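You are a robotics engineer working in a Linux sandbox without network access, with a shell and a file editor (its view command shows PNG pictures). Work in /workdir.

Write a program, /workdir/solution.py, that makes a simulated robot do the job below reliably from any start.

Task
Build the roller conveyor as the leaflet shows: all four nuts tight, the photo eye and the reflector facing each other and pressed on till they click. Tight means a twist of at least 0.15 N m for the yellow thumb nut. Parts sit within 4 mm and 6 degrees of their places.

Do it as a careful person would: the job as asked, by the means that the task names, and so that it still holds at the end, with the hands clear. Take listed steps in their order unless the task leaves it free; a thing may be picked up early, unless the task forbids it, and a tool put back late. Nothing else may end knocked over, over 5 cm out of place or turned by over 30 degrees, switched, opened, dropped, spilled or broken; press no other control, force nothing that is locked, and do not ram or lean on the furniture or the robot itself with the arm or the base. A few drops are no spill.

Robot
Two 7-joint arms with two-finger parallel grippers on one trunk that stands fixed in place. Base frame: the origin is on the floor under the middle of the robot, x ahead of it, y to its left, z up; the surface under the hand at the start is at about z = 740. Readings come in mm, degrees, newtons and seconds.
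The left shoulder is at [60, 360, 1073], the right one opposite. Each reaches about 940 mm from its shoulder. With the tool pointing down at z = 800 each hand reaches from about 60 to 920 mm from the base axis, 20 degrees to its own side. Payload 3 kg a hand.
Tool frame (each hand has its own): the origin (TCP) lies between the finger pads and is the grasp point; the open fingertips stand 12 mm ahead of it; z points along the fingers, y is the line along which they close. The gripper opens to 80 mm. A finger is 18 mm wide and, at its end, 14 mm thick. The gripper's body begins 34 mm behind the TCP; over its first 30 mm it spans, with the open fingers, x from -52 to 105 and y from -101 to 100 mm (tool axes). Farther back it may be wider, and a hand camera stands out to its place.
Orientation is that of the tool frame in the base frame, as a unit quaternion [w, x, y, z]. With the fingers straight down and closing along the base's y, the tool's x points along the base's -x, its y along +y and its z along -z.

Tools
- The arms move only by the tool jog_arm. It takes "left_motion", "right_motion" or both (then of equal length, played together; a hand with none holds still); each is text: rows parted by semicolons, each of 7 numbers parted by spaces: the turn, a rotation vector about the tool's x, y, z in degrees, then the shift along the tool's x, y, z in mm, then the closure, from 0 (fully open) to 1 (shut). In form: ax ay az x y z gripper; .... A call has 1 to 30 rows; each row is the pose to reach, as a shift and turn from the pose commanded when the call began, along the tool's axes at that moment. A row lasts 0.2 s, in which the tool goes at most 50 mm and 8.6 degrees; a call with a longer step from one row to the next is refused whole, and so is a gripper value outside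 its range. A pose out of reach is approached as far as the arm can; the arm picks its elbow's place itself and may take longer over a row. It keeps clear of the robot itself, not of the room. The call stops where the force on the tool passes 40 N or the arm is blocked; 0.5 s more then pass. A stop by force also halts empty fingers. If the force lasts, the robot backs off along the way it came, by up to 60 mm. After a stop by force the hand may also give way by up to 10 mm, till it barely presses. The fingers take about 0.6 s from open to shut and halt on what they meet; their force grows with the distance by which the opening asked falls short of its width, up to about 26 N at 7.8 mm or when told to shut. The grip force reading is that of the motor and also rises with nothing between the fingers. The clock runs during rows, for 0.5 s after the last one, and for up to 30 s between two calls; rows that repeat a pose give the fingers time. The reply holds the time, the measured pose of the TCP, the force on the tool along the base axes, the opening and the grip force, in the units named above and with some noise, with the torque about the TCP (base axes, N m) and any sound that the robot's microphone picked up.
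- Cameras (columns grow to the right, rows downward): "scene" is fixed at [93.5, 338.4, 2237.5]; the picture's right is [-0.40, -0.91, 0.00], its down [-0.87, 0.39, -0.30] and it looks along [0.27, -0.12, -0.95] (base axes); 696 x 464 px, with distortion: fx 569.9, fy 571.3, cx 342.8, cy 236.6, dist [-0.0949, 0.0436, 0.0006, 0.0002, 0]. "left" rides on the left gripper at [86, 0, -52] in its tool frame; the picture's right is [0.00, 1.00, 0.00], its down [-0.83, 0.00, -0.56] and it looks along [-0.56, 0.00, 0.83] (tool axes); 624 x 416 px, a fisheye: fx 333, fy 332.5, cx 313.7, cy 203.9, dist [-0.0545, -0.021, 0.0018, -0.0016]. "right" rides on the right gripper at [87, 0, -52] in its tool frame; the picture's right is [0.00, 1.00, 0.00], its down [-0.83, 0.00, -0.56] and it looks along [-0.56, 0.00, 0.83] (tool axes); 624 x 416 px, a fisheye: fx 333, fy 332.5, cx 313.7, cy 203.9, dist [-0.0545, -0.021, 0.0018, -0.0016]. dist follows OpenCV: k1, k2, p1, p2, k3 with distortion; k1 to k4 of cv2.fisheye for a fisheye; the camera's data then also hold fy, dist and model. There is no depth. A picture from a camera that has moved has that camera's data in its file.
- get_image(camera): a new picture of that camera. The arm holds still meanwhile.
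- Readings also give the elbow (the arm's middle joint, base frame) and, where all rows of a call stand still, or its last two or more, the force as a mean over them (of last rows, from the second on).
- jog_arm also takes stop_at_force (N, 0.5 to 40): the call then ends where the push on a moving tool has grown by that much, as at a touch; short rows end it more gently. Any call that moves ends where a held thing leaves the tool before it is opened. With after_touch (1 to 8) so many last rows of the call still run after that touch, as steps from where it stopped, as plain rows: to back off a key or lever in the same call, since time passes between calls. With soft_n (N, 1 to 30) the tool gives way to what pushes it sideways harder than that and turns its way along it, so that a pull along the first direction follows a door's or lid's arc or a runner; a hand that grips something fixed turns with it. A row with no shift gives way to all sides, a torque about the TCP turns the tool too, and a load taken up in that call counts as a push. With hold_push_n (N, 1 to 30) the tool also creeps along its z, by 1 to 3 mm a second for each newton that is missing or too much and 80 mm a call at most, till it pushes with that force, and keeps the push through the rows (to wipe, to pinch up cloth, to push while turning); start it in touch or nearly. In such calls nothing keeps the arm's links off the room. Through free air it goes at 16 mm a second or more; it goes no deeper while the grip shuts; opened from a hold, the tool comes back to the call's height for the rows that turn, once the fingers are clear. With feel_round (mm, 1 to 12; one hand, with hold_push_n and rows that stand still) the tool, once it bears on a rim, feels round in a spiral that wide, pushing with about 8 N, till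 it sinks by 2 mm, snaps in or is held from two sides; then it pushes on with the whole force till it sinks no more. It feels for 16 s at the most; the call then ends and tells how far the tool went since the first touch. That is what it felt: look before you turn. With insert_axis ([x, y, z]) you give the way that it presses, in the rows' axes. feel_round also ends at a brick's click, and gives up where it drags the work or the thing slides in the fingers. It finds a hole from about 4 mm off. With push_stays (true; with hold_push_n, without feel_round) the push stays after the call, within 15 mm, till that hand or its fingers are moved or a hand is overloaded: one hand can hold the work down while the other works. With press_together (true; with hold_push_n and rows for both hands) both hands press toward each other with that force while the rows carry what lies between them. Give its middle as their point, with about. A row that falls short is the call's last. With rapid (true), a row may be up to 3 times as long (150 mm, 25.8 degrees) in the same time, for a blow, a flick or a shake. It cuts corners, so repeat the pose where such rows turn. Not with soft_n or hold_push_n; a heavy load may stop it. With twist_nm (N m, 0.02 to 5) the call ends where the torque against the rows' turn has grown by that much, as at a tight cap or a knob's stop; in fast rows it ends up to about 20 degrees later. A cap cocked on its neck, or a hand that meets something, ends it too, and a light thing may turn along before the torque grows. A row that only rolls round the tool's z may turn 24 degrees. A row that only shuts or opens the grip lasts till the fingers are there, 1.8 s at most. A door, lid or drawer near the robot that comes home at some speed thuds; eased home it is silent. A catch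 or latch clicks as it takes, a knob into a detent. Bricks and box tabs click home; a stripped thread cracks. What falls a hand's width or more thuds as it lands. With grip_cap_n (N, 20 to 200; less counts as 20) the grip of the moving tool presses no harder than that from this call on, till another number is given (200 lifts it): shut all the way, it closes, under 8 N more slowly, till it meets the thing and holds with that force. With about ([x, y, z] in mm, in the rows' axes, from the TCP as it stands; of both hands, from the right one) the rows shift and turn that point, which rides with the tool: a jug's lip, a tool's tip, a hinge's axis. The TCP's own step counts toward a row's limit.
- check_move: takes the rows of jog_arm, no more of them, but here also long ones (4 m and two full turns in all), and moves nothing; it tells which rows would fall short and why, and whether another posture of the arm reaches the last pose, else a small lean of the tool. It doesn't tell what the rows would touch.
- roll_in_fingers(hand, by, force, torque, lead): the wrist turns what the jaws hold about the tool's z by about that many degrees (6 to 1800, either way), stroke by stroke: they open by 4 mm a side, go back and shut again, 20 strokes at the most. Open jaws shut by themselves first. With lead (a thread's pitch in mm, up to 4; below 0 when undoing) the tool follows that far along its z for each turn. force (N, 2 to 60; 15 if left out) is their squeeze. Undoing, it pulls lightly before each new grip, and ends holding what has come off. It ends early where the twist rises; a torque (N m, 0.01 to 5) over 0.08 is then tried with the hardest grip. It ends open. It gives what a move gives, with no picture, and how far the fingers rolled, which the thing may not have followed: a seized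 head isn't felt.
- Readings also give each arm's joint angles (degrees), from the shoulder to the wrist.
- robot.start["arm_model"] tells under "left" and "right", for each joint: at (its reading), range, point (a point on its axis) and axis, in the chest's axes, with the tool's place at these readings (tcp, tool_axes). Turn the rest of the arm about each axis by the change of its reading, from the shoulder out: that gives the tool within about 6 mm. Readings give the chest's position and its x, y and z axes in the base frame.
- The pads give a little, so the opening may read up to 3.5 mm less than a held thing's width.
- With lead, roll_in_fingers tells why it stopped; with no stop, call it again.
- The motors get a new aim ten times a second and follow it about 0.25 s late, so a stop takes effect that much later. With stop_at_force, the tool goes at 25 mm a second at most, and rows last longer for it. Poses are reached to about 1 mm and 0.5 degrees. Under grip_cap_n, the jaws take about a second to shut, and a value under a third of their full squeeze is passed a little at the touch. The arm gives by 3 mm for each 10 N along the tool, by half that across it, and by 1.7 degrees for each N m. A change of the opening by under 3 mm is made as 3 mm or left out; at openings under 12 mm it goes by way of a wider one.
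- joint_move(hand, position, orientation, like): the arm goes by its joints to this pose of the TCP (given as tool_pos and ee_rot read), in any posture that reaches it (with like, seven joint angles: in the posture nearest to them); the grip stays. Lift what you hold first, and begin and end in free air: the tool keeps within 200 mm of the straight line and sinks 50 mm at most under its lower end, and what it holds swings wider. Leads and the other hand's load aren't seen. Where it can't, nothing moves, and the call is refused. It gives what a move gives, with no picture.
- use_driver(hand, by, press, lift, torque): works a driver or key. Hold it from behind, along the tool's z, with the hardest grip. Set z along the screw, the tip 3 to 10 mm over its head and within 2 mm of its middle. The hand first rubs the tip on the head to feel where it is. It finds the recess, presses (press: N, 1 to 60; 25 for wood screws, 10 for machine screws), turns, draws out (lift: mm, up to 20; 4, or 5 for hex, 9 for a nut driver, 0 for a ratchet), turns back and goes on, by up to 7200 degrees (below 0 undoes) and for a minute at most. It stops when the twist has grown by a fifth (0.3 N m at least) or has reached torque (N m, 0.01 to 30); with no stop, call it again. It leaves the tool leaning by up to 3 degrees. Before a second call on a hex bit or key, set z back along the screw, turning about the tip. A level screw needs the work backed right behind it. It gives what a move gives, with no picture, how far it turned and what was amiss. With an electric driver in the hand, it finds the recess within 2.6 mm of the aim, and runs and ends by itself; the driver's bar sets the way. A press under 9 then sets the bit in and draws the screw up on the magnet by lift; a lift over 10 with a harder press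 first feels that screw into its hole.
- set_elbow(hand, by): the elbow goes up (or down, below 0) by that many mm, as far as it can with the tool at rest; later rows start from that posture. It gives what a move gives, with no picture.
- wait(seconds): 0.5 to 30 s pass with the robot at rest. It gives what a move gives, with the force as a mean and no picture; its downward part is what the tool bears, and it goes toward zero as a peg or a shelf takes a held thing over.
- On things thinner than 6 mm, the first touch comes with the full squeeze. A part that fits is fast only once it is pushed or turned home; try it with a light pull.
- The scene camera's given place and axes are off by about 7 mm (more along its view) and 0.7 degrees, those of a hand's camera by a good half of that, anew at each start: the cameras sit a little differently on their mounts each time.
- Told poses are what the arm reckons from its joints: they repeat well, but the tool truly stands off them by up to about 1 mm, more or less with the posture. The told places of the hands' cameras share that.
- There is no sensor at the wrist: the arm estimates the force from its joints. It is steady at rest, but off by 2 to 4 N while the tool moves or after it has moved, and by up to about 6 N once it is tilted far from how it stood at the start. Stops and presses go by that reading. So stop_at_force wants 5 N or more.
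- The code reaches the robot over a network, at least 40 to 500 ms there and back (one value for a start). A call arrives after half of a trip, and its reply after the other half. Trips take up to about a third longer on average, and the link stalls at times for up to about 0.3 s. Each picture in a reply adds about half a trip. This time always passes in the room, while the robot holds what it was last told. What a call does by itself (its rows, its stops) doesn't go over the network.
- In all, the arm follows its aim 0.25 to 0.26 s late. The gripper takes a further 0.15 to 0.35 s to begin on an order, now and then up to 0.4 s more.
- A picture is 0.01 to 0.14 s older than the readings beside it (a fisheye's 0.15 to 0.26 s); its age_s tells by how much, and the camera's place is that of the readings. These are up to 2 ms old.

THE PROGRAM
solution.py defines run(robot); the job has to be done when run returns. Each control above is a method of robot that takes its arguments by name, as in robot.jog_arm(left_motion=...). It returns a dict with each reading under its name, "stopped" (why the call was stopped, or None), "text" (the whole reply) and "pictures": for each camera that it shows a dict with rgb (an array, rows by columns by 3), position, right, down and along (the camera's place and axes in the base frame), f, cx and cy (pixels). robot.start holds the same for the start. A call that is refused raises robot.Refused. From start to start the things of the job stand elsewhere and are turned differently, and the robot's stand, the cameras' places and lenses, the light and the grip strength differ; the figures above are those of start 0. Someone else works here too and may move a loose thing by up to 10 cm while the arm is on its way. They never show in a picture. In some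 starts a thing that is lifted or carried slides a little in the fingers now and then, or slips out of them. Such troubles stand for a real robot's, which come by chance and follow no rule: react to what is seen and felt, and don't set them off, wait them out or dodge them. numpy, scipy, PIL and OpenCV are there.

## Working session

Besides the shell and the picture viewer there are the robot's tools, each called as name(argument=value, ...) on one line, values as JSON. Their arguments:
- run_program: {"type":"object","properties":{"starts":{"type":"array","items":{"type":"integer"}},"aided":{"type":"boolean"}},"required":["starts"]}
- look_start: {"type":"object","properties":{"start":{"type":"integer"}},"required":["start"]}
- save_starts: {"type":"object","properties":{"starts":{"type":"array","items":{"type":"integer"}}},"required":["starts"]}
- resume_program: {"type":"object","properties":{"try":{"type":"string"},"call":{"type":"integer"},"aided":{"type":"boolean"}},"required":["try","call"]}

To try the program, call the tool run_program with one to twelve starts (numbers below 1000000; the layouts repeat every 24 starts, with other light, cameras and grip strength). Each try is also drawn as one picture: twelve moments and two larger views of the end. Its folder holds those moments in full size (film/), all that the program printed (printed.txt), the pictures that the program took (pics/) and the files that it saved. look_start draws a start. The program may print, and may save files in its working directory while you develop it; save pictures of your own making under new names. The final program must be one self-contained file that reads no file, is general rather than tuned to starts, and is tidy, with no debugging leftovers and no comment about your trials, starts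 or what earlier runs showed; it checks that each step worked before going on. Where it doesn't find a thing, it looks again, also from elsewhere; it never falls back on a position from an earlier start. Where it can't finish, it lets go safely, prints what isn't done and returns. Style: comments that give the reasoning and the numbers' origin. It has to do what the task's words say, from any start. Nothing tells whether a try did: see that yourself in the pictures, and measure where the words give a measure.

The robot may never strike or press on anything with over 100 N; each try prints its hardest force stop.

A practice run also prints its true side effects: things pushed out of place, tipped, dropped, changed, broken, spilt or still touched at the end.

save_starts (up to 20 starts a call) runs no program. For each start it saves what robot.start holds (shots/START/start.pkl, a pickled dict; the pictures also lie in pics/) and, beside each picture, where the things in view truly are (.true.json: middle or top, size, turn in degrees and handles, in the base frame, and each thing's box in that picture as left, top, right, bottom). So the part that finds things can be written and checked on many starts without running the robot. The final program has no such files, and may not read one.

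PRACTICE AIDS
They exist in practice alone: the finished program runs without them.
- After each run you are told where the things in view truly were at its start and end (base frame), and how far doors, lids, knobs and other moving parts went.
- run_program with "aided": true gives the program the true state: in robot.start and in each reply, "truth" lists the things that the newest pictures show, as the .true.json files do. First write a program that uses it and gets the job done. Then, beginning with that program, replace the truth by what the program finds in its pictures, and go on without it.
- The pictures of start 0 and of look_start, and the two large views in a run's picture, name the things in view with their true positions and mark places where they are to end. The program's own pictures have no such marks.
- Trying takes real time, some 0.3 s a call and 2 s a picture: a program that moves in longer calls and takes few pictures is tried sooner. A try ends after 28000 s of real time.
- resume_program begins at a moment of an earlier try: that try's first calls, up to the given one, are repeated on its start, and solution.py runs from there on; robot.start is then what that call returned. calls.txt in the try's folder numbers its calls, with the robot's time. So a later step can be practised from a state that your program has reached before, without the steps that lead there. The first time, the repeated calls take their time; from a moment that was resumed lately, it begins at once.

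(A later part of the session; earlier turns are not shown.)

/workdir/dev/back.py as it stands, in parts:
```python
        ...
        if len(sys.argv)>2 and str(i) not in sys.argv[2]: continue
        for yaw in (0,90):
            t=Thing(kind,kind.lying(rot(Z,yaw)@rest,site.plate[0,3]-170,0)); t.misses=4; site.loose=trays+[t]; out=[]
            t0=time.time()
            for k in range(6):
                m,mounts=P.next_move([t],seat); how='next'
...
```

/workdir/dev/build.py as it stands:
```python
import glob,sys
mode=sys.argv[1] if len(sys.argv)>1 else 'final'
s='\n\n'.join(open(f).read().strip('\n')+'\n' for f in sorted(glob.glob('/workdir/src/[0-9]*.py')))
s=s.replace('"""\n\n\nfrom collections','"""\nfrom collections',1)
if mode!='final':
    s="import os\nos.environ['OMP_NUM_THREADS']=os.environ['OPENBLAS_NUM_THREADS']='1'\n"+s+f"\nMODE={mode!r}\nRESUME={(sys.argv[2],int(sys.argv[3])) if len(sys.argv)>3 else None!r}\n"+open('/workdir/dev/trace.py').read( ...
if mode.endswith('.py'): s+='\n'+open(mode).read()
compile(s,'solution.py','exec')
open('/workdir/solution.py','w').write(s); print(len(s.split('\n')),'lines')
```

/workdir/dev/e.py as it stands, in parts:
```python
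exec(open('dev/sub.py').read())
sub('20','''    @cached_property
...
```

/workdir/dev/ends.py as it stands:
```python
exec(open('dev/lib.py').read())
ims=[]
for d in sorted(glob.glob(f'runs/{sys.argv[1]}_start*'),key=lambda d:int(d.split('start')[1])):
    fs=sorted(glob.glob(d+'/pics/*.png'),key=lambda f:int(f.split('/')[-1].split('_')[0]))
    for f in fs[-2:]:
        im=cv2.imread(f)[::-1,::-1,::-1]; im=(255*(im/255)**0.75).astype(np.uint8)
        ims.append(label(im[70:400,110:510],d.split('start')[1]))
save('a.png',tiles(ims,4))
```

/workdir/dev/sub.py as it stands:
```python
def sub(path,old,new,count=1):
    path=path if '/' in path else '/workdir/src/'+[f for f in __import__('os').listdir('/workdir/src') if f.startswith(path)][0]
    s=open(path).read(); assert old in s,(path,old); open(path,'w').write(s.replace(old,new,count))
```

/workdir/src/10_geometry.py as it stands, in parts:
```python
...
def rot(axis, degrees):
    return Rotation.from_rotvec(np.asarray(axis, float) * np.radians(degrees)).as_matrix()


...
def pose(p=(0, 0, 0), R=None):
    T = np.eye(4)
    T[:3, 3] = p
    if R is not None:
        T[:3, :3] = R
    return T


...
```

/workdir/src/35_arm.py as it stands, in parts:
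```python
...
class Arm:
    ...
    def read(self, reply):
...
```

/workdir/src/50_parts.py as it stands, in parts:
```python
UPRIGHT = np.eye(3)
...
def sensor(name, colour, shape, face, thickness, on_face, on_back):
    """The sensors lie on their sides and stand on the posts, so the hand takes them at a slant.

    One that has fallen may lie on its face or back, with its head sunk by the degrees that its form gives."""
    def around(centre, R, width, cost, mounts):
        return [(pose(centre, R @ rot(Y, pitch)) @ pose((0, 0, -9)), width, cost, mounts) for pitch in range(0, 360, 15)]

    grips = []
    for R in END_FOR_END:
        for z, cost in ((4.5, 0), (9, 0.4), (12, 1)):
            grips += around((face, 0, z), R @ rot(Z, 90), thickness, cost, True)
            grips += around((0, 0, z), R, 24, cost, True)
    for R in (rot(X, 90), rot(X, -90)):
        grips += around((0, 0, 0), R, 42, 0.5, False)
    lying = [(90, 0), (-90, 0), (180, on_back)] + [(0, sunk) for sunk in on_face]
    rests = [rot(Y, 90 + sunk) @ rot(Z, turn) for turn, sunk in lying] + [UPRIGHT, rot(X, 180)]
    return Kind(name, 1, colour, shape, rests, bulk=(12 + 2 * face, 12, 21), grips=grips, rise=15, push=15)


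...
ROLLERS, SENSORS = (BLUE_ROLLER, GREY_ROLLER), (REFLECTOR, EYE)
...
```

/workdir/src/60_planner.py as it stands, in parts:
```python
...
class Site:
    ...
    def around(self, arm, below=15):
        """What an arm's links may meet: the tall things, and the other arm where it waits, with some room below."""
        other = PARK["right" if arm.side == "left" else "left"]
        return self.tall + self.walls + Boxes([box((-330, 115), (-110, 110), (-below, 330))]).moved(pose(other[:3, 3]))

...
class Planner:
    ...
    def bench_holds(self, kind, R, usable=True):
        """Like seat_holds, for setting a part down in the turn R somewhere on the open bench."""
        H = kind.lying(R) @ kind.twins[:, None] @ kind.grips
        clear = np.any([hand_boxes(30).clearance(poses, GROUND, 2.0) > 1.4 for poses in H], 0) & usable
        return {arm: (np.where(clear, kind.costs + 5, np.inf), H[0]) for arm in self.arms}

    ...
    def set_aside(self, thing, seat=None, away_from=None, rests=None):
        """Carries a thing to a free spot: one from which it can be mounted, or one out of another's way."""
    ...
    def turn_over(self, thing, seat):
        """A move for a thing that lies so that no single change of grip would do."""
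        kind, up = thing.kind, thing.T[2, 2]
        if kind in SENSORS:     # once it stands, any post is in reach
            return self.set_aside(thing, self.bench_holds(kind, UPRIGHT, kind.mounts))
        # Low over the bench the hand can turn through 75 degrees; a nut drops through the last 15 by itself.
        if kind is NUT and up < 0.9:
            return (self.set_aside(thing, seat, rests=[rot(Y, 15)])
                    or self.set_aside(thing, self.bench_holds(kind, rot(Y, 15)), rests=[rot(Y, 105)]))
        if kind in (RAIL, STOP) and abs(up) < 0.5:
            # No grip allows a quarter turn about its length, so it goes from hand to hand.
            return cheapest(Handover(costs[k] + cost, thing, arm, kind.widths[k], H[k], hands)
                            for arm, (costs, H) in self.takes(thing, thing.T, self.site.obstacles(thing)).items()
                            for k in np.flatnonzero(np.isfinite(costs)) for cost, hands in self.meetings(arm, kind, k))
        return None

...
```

```bash
cd /workdir; cp -r src src_bak_0525; python - <<'E'
exec(open('dev/sub.py').read())
sub('60','''        if kind in SENSORS:     # once it stands, any post is in reach
            return self.set_aside(thing, self.bench_holds(kind, UPRIGHT, kind.mounts))
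''','''        if kind in SENSORS:
            # Once it stands, any post is in reach. From its face or back the hand cannot turn it all the way up,
            # but it tips over only at about 30 degrees, so it drops through the last 15 by itself.
            standing = self.bench_holds(kind, UPRIGHT, kind.mounts)
            return self.set_aside(thing, standing) or self.set_aside(thing, standing, rests=[rot(Y, 15), rot(Y, -15)])
''')
sub('50','''    def around(centre, R, width, cost, mounts):
        return [(pose(centre, R @ rot(Y, pitch)) @ pose((0, 0, -9)), width, cost, mounts) for pitch in range(0, 360, 15)]
''','''    def around(centre, R, width, cost, mounts, back=9):
        return [(pose(centre, R @ rot(Y, pitch)) @ pose((0, 0, -back)), width, cost, mounts) for pitch in range(0, 360, 15)]
''')
sub('50','''            grips += around((0, 0, z), R, 24, cost, True)
''','''            grips += around((0, 0, z), R, 24, cost, True)
        grips += around((0, 0, 9), R, 24, 3, False, 11.5)       # shallower, for a head that lies sunk to the bench
''')
E
(OMP_NUM_THREADS=1 timeout 80 python dev/back.py 038_start12 23 > /tmp/a.txt &  OMP_NUM_THREADS=1 timeout 80 python dev/back.py 038_start12 456 > /tmp/b.txt; wait); cat /tmp/a.txt /tmp/b.txt
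```

```text
plate [565.47 -43.98 751.3 ] ['photo eye', 'tray', 'tray'] 16
reflector 2 [ 1.   0.  -0.2] 0 ['room up[ 1.   0.  -0.2]', 'next up[0. 0. 1.]', 'MOUNT'] 16s
reflector 2 [ 1.   0.  -0.2] 90 ['room up[ 1.   0.  -0.2]', 'room up[ 1.   0.  -0.2]', 'next up[ 0. -0.  1.]', 'MOUNT'] 20s
reflector 3 [-1.   0.  -0.2] 0 ['room up[-1.  -0.  -0.2]', 'next up[-0.  0.  1.]', 'MOUNT'] 17s
reflector 3 [-1.   0.  -0.2] 90 ['room up[-1.   0.  -0.2]', 'room up[-1.   0.  -0.2]', 'next up[-0.  0.  1.]', 'MOUNT'] 20s
plate [565.47 -43.98 751.3 ] ['photo eye', 'tray', 'tray'] 16
reflector 4 [0. 0. 1.] 0 ['MOUNT'] 0s
reflector 4 [0. 0. 1.] 90 ['MOUNT'] 0s
reflector 5 [ 0.  0. -1.] 0 ['room up[ 0.  0. -1.]', 'room up[ 0.  0. -1.]', 'room up[ 0.  0. -1.]', 'room up[ 0.  0. -1.]', 'room up[ 0.  0. -1.]', 'room up[ 0.  0. -1.]'] 30s
reflector 5 [ 0.  0. -1.] 90 ['room up[ 0.  0. -1.]', 'room up[ 0.  0. -1.]', 'room up[ 0.  0. -1.]', 'room up[ 0.  0. -1.]', 'room up[ 0.  0. -1.]', 'room up[ 0.  0. -1.]'] 30s
photo eye 4 [-1.   0.   0.2] 0 ['MOUNT'] 6s
photo eye 4 [-1.   0.   0.2] 90 ['MOUNT'] 9s
photo eye 5 [0. 0. 1.] 0 ['MOUNT'] 0s
photo eye 5 [0. 0. 1.] 90 ['MOUNT'] 0s
```

```bash
cd /workdir; python - <<'E'
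exec(open('dev/sub.py').read())
sub('60','''            standing = self.bench_holds(kind, UPRIGHT, kind.mounts)
            return self.set_aside(thing, standing) or self.set_aside(thing, standing, rests=[rot(Y, 15), rot(Y, -15)])
''','''            standing, leaning = self.bench_holds(kind, UPRIGHT, kind.mounts), rot(Y, -15 * np.sign(thing.T[2, 0]))
            return (self.set_aside(thing, standing) or self.set_aside(thing, standing, rests=[leaning])
                    or self.set_aside(thing, self.bench_holds(kind, leaning), rests=kind.rests))
''')
E
sed -i 's/t.misses=4/t.misses=1/; s/for yaw in (0,90)/for yaw in (20,200)/; s/range(6)/range(4)/' dev/back.py
(OMP_NUM_THREADS=1 timeout 75 python dev/back.py 038_start12 23 > /tmp/a.txt &  OMP_NUM_THREADS=1 timeout 75 python dev/back.py 043_start74 23 > /tmp/b.txt; wait); cat /tmp/a.txt /tmp/b.txt
```

```text
plate [565.47 -43.98 751.3 ] ['photo eye', 'tray', 'tray'] 16
reflector 2 [ 1.   0.  -0.2] 20 ['next up[ 1.   0.  -0.2]', 'next up[ 0. -0.  1.]', 'MOUNT'] 10s
reflector 2 [ 1.   0.  -0.2] 200 ['next up[ 0. -0.  1.]', 'MOUNT'] 6s
reflector 3 [-1.   0.  -0.2] 20 ['next up[-1.   0.  -0.2]', 'next up[-0.  0.  1.]', 'MOUNT'] 11s
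reflector 3 [-1.   0.  -0.2] 200 ['next up[-0.  0.  1.]', 'MOUNT'] 6s
photo eye 2 [1. 0. 0.] 20 ['next up[1. 0. 0.]', 'MOUNT'] 9s
photo eye 2 [1. 0. 0.] 200 ['MOUNT'] 0s
photo eye 3 [-1.  0.  0.] 20 ['next up[-1.   0.   0.2]', 'MOUNT'] 13s
photo eye 3 [-1.  0.  0.] 200 ['next up[0. 0. 1.]', 'MOUNT'] 2s
plate [664.68   5.28 751.3 ] ['photo eye', 'tray', 'tray'] 16
reflector 2 [ 1.   0.  -0.2] 20 ['next up[ 1.   0.  -0.2]', 'next up[ 0. -0.  1.]', 'MOUNT'] 11s
reflector 2 [ 1.   0.  -0.2] 200 ['next up[ 0. -0.  1.]', 'MOUNT'] 7s
reflector 3 [-1.   0.  -0.2] 20 ['next up[-1.  -0.  -0.2]', 'next up[-0. -0.  1.]', 'MOUNT'] 12s
reflector 3 [-1.   0.  -0.2] 200 ['next up[-0.  0.  1.]', 'MOUNT'] 7s
photo eye 2 [1. 0. 0.] 20 ['next up[1. 0. 0.]', 'next up[ 0. -0.  1.]', 'MOUNT'] 10s
photo eye 2 [1. 0. 0.] 200 ['next up[0. 0. 1.]', 'MOUNT'] 1s
photo eye 3 [-1.  0.  0.] 20 ['next up[-1.  -0.   0.2]', 'MOUNT'] 13s
photo eye 3 [-1.  0.  0.] 200 ['MOUNT'] 1s
```

```bash
cd /workdir; python dev/build.py; awk 'length>125' solution.py; diff solution.py dev/final_048.py; cp solution.py dev/final_049.py
```

```text
2394 lines
969,970c969,970
<     def around(centre, R, width, cost, mounts, back=9):
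<         return [(pose(centre, R @ rot(Y, pitch)) @ pose((0, 0, -back)), width, cost, mounts) for pitch in range(0, 360, 15)]
---
>     def around(centre, R, width, cost, mounts):
>         return [(pose(centre, R @ rot(Y, pitch)) @ pose((0, 0, -9)), width, cost, mounts) for pitch in range(0, 360, 15)]
977d976
<         grips += around((0, 0, 9), R, 24, 3, False, 11.5)       # shallower, for a head that lies sunk to the bench
1479,1484c1478,1479
<         if kind in SENSORS:
<             # Once it stands, any post is in reach. From its face or back the hand cannot turn it all the way up,
<             # but it tips over only at about 30 degrees, so it drops through the last 15 by itself.
<             standing, leaning = self.bench_holds(kind, UPRIGHT, kind.mounts), rot(Y, -15 * np.sign(thing.T[2, 0]))
<             return (self.set_aside(thing, standing) or self.set_aside(thing, standing, rests=[leaning])
<                     or self.set_aside(thing, self.bench_holds(kind, leaning), rests=kind.rests))
---
>         if kind in SENSORS:     # once it stands, any post is in reach
>             return self.set_aside(thing, self.bench_holds(kind, UPRIGHT, kind.mounts))
```

run_program(starts=[132,150,151,152,153,154])

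```text
start 132: the program ran to its end; ended at 1174 s after 618 calls; force stops 0; side effects: none; picture: runs/049_start132/film.png
truly, at the start (base frame, mm): grey roller middle [447.0, 442.0, 751.0], turned 175.0 degrees; grey roller middle [468.0, -468.0, 751.0], turned 112.0 degrees; grey roller middle [394.0, 248.0, 751.0], turned -46.0 degrees; grey roller middle [442.0, 14.0, 751.0], turned 0.0 degrees; grey roller middle [753.0, -320.0, 756.0], turned 78.0 degrees; blue roller middle [673.0, 436.0, 751.0], turned 18.0 degrees; grey roller middle [747.0, -490.0, 751.0], turned 84.0 degrees; blue roller middle [705.0, -378.0, 759.0], turned 86.0 degrees; white guide rail middle [378.0, -43.0, 748.0], turned -86.0 degrees; white guide rail middle [424.0, -31.0, 748.0], turned -89.0 degrees; red end stop middle [430.0, -347.0, 764.0], turned 29.0 degrees; yellow thumb nut middle [374.0, 142.0, 748.0], turned -175.0 degrees; yellow thumb nut middle [313.0, 195.0, 748.0], turned -75.0 degrees; yellow thumb nut middle [321.0, -60.0, 748.0], turned 168.0 degrees; yellow thumb nut middle [336.0, 353.0, 748.0], turned -146.0 degrees; black photo eye middle [427.0, -246.0, 752.0], turned -136.0 degrees
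truly, at the end (base frame, mm): grey roller middle [646.0, 87.0, 764.0], turned -48.0 degrees; grey roller middle [566.0, -9.0, 802.0], turned 90.0 degrees; grey roller middle [566.0, 28.0, 802.0], turned 90.0 degrees; grey roller middle [565.0, 67.0, 802.0], turned -90.0 degrees; grey roller middle [566.0, -123.0, 802.0], turned 90.0 degrees; blue roller middle [566.0, -84.0, 802.0], turned 90.0 degrees; grey roller middle [566.0, -47.0, 802.0], turned 90.0 degrees; blue roller middle [566.0, -162.0, 802.0], turned 90.0 degrees; white guide rail middle [378.0, -43.0, 748.0], turned -86.0 degrees; white guide rail middle [424.0, -31.0, 748.0], turned -89.0 degrees; red end stop middle [430.0, -347.0, 764.0], turned 29.0 degrees; yellow thumb nut middle [374.0, 142.0, 748.0], turned -175.0 degrees; yellow thumb nut middle [313.0, 195.0, 748.0], turned -75.0 degrees; yellow thumb nut middle [321.0, -60.0, 748.0], turned 168.0 degrees; yellow thumb nut middle [336.0, 353.0, 748.0], turned -146.0 degrees; black photo eye middle [427.0, -246.0, 752.0], turned -136.0 degrees
Trying again: the left arm was stopped: stopped (left hand): the held thing left the tool; the commanded pose is now the measured one
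Trying again: the grey roller does not lie as it did
Trying again: the grey roller does not lie as it did
Not finished: no grey roller can be reached. Not mounted: 2 x guide rail, 1 x end stop, 1 x reflector, 4 x thumb nut, 1 x grey roller, 1 x photo eye

start 150: the program ran to its end; ended at 1923 s after 871 calls; force stops 0; side effects: none; picture: runs/049_start150/film.png
truly, at the start (base frame, mm): grey roller middle [385.0, 394.0, 751.0], turned 144.0 degrees; grey roller middle [418.0, -266.0, 751.0], turned 29.0 degrees; grey roller middle [697.0, 280.0, 759.0], turned -56.0 degrees; grey roller middle [497.0, 324.0, 751.0], turned -165.0 degrees; grey roller middle [595.0, -195.0, 759.0], turned -90.0 degrees; blue roller middle [662.0, 507.0, 751.0], turned -136.0 degrees; grey roller middle [590.0, -436.0, 751.0], turned -141.0 degrees; blue roller middle [608.0, -143.0, 751.0], turned -94.0 degrees; white guide rail middle [385.0, 74.0, 748.0], turned -91.0 degrees; white guide rail middle [433.0, 66.0, 748.0], turned -96.0 degrees; red end stop middle [382.0, -152.0, 764.0], turned 121.0 degrees; yellow thumb nut middle [564.0, 267.0, 748.0], turned -165.0 degrees; yellow thumb nut middle [338.0, 148.0, 748.0], turned -129.0 degrees; yellow thumb nut middle [403.0, 260.0, 748.0], turned -176.0 degrees; yellow thumb nut middle [528.0, 501.0, 748.0], turned -16.0 degrees; black photo eye middle [506.0, -424.0, 752.0], turned -23.0 degrees
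truly, at the end (base frame, mm): grey roller middle [565.0, 128.0, 802.0], turned -90.0 degrees; grey roller middle [566.0, -23.0, 802.0], turned -90.0 degrees; grey roller middle [566.0, 166.0, 802.0], turned 90.0 degrees; grey roller middle [565.0, 52.0, 802.0], turned -90.0 degrees; grey roller middle [566.0, 205.0, 802.0], turned 90.0 degrees; blue roller middle [566.0, 16.0, 802.0], turned -90.0 degrees; grey roller middle [566.0, 90.0, 802.0], turned 90.0 degrees; blue roller middle [565.0, -62.0, 802.0], turned -90.0 degrees; white guide rail middle [618.0, 72.0, 818.0], turned -90.0 degrees; white guide rail middle [513.0, 72.0, 818.0], turned -90.0 degrees; red end stop middle [565.0, -96.0, 811.0], turned -90.0 degrees; yellow thumb nut middle [513.0, -42.0, 834.0], turned 140.0 degrees; yellow thumb nut middle [617.0, 186.0, 834.0], turned -170.0 degrees; yellow thumb nut middle [513.0, 186.0, 834.0], turned 123.0 degrees; yellow thumb nut middle [617.0, -42.0, 834.0], turned -125.0 degrees; black photo eye middle [482.0, 15.0, 837.0], turned -90.0 degrees
Trying again: the left arm was stopped: stopped in row 1 (left hand): the held thing left the tool; the commanded pose is now the measured one
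The conveyor is built.

start 151: the program ran to its end; ended at 1718 s after 814 calls; force stops 0; side effects: none; picture: runs/049_start151/film.png
truly, at the start (base frame, mm): grey roller middle [596.0, 457.0, 751.0], turned -46.0 degrees; grey roller middle [621.0, -450.0, 751.0], turned 99.0 degrees; grey roller middle [357.0, 439.0, 751.0], turned -32.0 degrees; grey roller middle [348.0, 271.0, 751.0], turned 41.0 degrees; grey roller middle [574.0, -213.0, 759.0], turned -101.0 degrees; blue roller middle [493.0, 235.0, 753.0], turned 16.0 degrees; grey roller middle [468.0, -456.0, 751.0], turned -132.0 degrees; blue roller middle [557.0, -298.0, 759.0], turned -101.0 degrees; white guide rail middle [290.0, -37.0, 748.0], turned -92.0 degrees; white guide rail middle [373.0, 28.0, 748.0], turned -86.0 degrees; red end stop middle [393.0, -218.0, 764.0], turned -96.0 degrees; yellow thumb nut middle [307.0, 179.0, 748.0], turned -148.0 degrees; yellow thumb nut middle [626.0, 135.0, 748.0], turned -134.0 degrees; yellow thumb nut middle [457.0, 329.0, 748.0], turned -15.0 degrees; yellow thumb nut middle [264.0, 240.0, 748.0], turned 135.0 degrees; black photo eye middle [335.0, -296.0, 752.0], turned 130.0 degrees
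truly, at the end (base frame, mm): grey roller middle [516.0, -73.0, 802.0], turned -90.0 degrees; grey roller middle [516.0, 2.0, 802.0], turned 90.0 degrees; grey roller middle [516.0, 116.0, 802.0], turned -90.0 degrees; grey roller middle [515.0, 79.0, 802.0], turned -90.0 degrees; grey roller middle [516.0, 155.0, 802.0], turned -90.0 degrees; blue roller middle [516.0, -34.0, 802.0], turned 90.0 degrees; grey roller middle [516.0, 40.0, 802.0], turned -90.0 degrees; blue roller middle [516.0, -112.0, 802.0], turned -90.0 degrees; white guide rail middle [567.0, 21.0, 818.0], turned -90.0 degrees; white guide rail middle [463.0, 22.0, 818.0], turned -90.0 degrees; red end stop middle [515.0, -146.0, 811.0], turned -90.0 degrees; yellow thumb nut middle [567.0, -92.0, 834.0], turned 155.0 degrees; yellow thumb nut middle [567.0, 136.0, 834.0], turned 83.0 degrees; yellow thumb nut middle [463.0, 136.0, 834.0], turned -54.0 degrees; yellow thumb nut middle [463.0, -92.0, 834.0], turned -15.0 degrees; black photo eye middle [432.0, -35.0, 837.0], turned -90.0 degrees
The conveyor is built.

start 152: the program ran to its end; ended at 1999 s after 801 calls; force stops 0; side effects: none; picture: runs/049_start152/film.png
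truly, at the start (base frame, mm): grey roller middle [408.0, 494.0, 751.0], turned -114.0 degrees; grey roller middle [555.0, -215.0, 759.0], turned -73.0 degrees; grey roller middle [543.0, 248.0, 751.0], turned -89.0 degrees; grey roller middle [468.0, 381.0, 751.0], turned 144.0 degrees; grey roller middle [575.0, -133.0, 757.0], turned 93.0 degrees; blue roller middle [699.0, 467.0, 751.0], turned -119.0 degrees; grey roller middle [669.0, -243.0, 751.0], turned 7.0 degrees; blue roller middle [568.0, -257.0, 759.0], turned -73.0 degrees; white guide rail middle [338.0, -6.0, 748.0], turned 89.0 degrees; white guide rail middle [443.0, 92.0, 748.0], turned -91.0 degrees; red end stop middle [427.0, -250.0, 764.0], turned -170.0 degrees; yellow thumb nut middle [391.0, 297.0, 748.0], turned -65.0 degrees; yellow thumb nut middle [325.0, 359.0, 748.0], turned -12.0 degrees; yellow thumb nut middle [371.0, 193.0, 748.0], turned -45.0 degrees; yellow thumb nut middle [580.0, 574.0, 748.0], turned 132.0 degrees; black photo eye middle [512.0, -440.0, 752.0], turned 35.0 degrees
truly, at the end (base frame, mm): grey roller middle [565.0, 90.0, 802.0], turned -90.0 degrees; grey roller middle [565.0, 129.0, 802.0], turned -90.0 degrees; grey roller middle [565.0, 205.0, 802.0], turned -90.0 degrees; grey roller middle [565.0, -24.0, 802.0], turned -90.0 degrees; grey roller middle [564.0, 166.0, 802.0], turned -90.0 degrees; blue roller middle [565.0, 14.0, 802.0], turned -90.0 degrees; grey roller middle [565.0, 52.0, 802.0], turned -90.0 degrees; blue roller middle [565.0, -61.0, 802.0], turned -90.0 degrees; white guide rail middle [617.0, 71.0, 818.0], turned 90.0 degrees; white guide rail middle [512.0, 73.0, 818.0], turned -90.0 degrees; red end stop middle [566.0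, -95.0, 811.0], turned 90.0 degrees; yellow thumb nut middle [513.0, 186.0, 834.0], turned -116.0 degrees; yellow thumb nut middle [513.0, -42.0, 834.0], turned -130.0 degrees; yellow thumb nut middle [617.0, 186.0, 834.0], turned -92.0 degrees; yellow thumb nut middle [617.0, -42.0, 834.0], turned 22.0 degrees; black photo eye middle [482.0, 15.0, 837.0], turned -90.0 degrees
The conveyor is built.

start 153: the program ran to its end; ended at 1864 s after 818 calls; force stops 0; side effects: none; picture: runs/049_start153/film.png
truly, at the start (base frame, mm): grey roller middle [509.0, 272.0, 751.0], turned 90.0 degrees; grey roller middle [632.0, -155.0, 751.0], turned -90.0 degrees; grey roller middle [667.0, 257.0, 751.0], turned -73.0 degrees; grey roller middle [533.0, 447.0, 751.0], turned 7.0 degrees; grey roller middle [449.0, -396.0, 751.0], turned 39.0 degrees; blue roller middle [645.0, 391.0, 759.0], turned -90.0 degrees; grey roller middle [835.0, -314.0, 751.0], turned -18.0 degrees; blue roller middle [638.0, -426.0, 751.0], turned -78.0 degrees; white guide rail middle [415.0, 37.0, 748.0], turned -80.0 degrees; white guide rail middle [482.0, 61.0, 748.0], turned -89.0 degrees; red end stop middle [401.0, -216.0, 764.0], turned -174.0 degrees; yellow thumb nut middle [819.0, 461.0, 748.0], turned 125.0 degrees; yellow thumb nut middle [823.0, 391.0, 748.0], turned 68.0 degrees; yellow thumb nut middle [509.0, 321.0, 748.0], turned 39.0 degrees; yellow thumb nut middle [633.0, 515.0, 748.0], turned -34.0 degrees; black photo eye middle [474.0, -185.0, 752.0], turned -18.0 degrees
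truly, at the end (base frame, mm): grey roller middle [616.0, 90.0, 802.0], turned 90.0 degrees; grey roller middle [615.0, 204.0, 802.0], turned -90.0 degrees; grey roller middle [616.0, 166.0, 802.0], turned -90.0 degrees; grey roller middle [615.0, 52.0, 802.0], turned 90.0 degrees; grey roller middle [615.0, 129.0, 802.0], turned -90.0 degrees; blue roller middle [616.0, 15.0, 802.0], turned -90.0 degrees; grey roller middle [616.0, -24.0, 802.0], turned -90.0 degrees; blue roller middle [615.0, -62.0, 802.0], turned -90.0 degrees; white guide rail middle [667.0, 71.0, 818.0], turned -90.0 degrees; white guide rail middle [563.0, 71.0, 818.0], turned -90.0 degrees; red end stop middle [615.0, -96.0, 811.0], turned 90.0 degrees; yellow thumb nut middle [667.0, -42.0, 834.0], turned -38.0 degrees; yellow thumb nut middle [563.0, -42.0, 834.0], turned -65.0 degrees; yellow thumb nut middle [563.0, 186.0, 834.0], turned -15.0 degrees; yellow thumb nut middle [667.0, 186.0, 834.0], turned -168.0 degrees; black photo eye middle [532.0, 15.0, 837.0], turned -89.0 degrees
Trying again: the left fingers met something on their way down
The conveyor is built.

start 154: the program ran to its end; ended at 1926 s after 831 calls; force stops 0; side effects: none; picture: runs/049_start154/film.png
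truly, at the start (base frame, mm): grey roller middle [542.0, 377.0, 751.0], turned 154.0 degrees; grey roller middle [693.0, -300.0, 759.0], turned -102.0 degrees; grey roller middle [675.0, 262.0, 759.0], turned -92.0 degrees; grey roller middle [669.0, 178.0, 751.0], turned -83.0 degrees; grey roller middle [702.0, -258.0, 759.0], turned -102.0 degrees; blue roller middle [676.0, 306.0, 759.0], turned -92.0 degrees; grey roller middle [643.0, -475.0, 751.0], turned 16.0 degrees; blue roller middle [852.0, -402.0, 751.0], turned 77.0 degrees; white guide rail middle [497.0, -83.0, 748.0], turned -99.0 degrees; white guide rail middle [561.0, -97.0, 748.0], turned 90.0 degrees; red end stop middle [535.0, -460.0, 764.0], turned -60.0 degrees; yellow thumb nut middle [516.0, 151.0, 748.0], turned 78.0 degrees; yellow thumb nut middle [434.0, 135.0, 748.0], turned 45.0 degrees; yellow thumb nut middle [444.0, 274.0, 748.0], turned 80.0 degrees; yellow thumb nut middle [774.0, 205.0, 748.0], turned -128.0 degrees; black photo eye middle [571.0, -287.0, 752.0], turned 178.0 degrees
truly, at the end (base frame, mm): grey roller middle [666.0, -123.0, 802.0], turned -90.0 degrees; grey roller middle [666.0, 28.0, 802.0], turned -90.0 degrees; grey roller middle [666.0, -10.0, 802.0], turned -90.0 degrees; grey roller middle [665.0, 105.0, 802.0], turned -90.0 degrees; grey roller middle [665.0, 66.0, 802.0], turned 90.0 degrees; blue roller middle [666.0, -86.0, 802.0], turned -90.0 degrees; grey roller middle [666.0, -48.0, 802.0], turned -90.0 degrees; blue roller middle [666.0, -161.0, 802.0], turned 90.0 degrees; white guide rail middle [717.0, -28.0, 818.0], turned -90.0 degrees; white guide rail middle [613.0, -27.0, 818.0], turned 90.0 degrees; red end stop middle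 [666.0, -196.0, 811.0], turned -90.0 degrees; yellow thumb nut middle [717.0, 86.0, 834.0], turned 21.0 degrees; yellow thumb nut middle [717.0, -142.0, 834.0], turned -8.0 degrees; yellow thumb nut middle [613.0, -142.0, 834.0], turned 15.0 degrees; yellow thumb nut middle [613.0, 86.0, 834.0], turned -164.0 degrees; black photo eye middle [582.0, -85.0, 837.0], turned -90.0 degrees
The conveyor is built.
```

```bash
cd /workdir; OMP_NUM_THREADS=1 python dev/ends.py 049; md5sum solution.py runs/049_start150/solution.py; for b in 048 049; do for d in runs/${b}_*; do echo $d $(grep -c "left the tool" $d/printed.txt); done; done
```

```text
a5eded3ec15e50f4181588c2ca3d959c  solution.py
a5eded3ec15e50f4181588c2ca3d959c  runs/049_start150/solution.py
runs/048_start131 3
runs/048_start132 2
runs/048_start142 3
runs/048_start143 0
runs/048_start144 0
runs/048_start145 0
runs/048_start146 0
runs/048_start147 0
runs/048_start148 1
runs/048_start149 2
runs/049_start132 1
runs/049_start150 1
runs/049_start151 0
runs/049_start152 0
runs/049_start153 0
runs/049_start154 0
```

View /workdir/view/a.png

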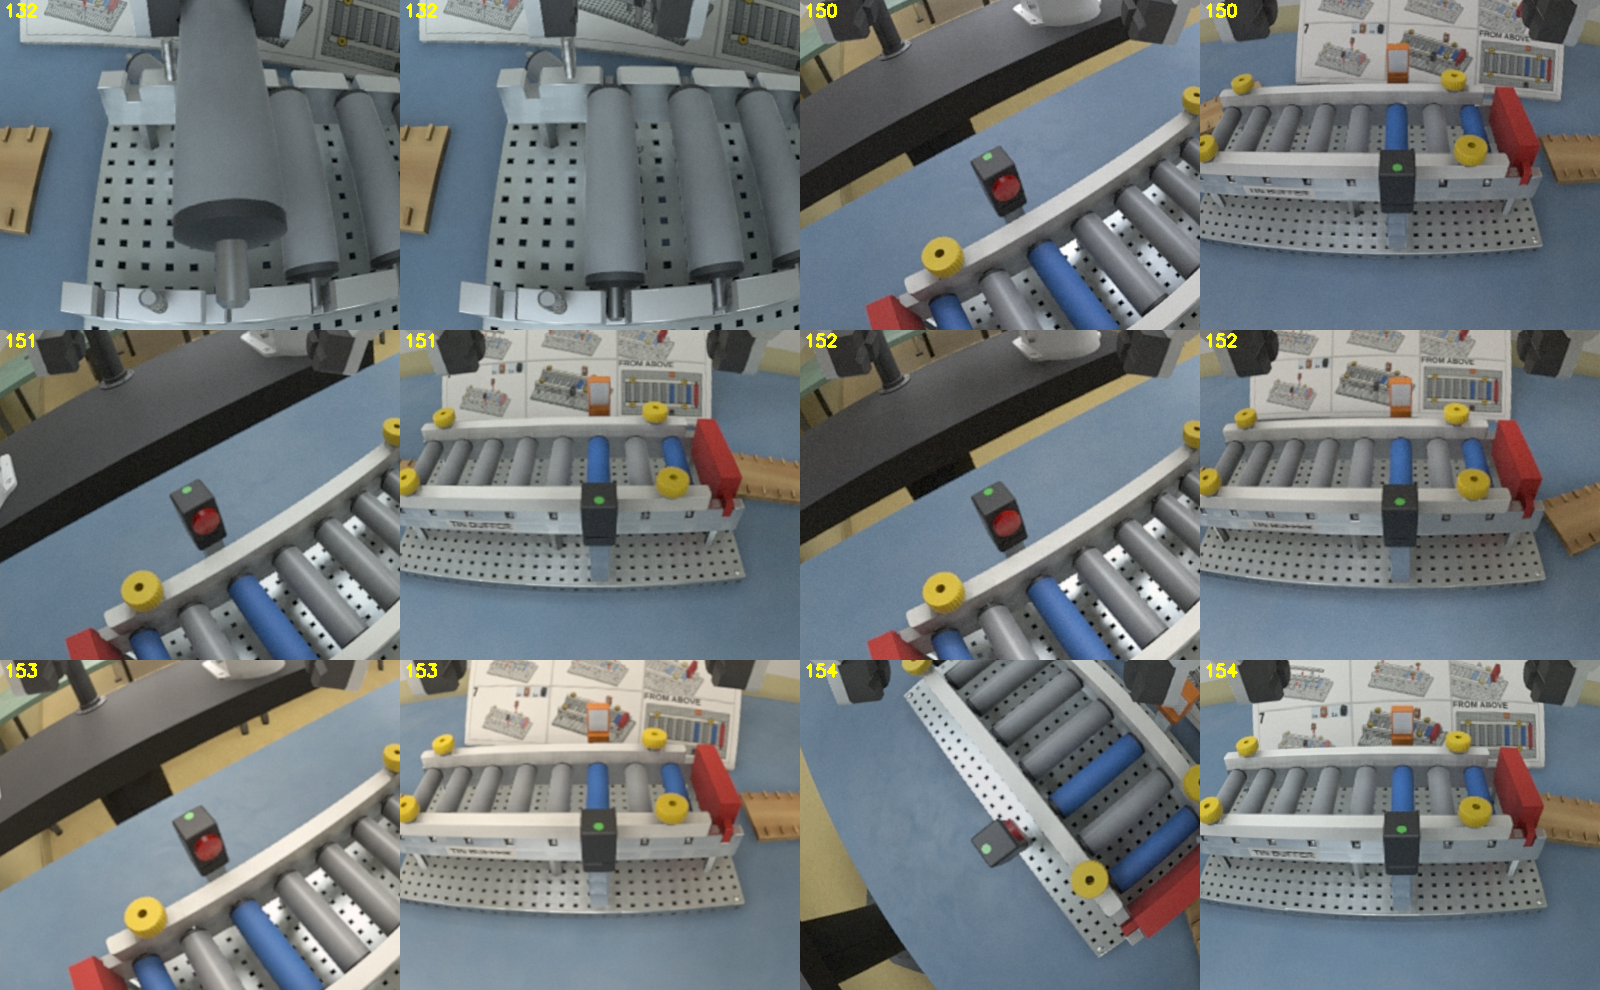

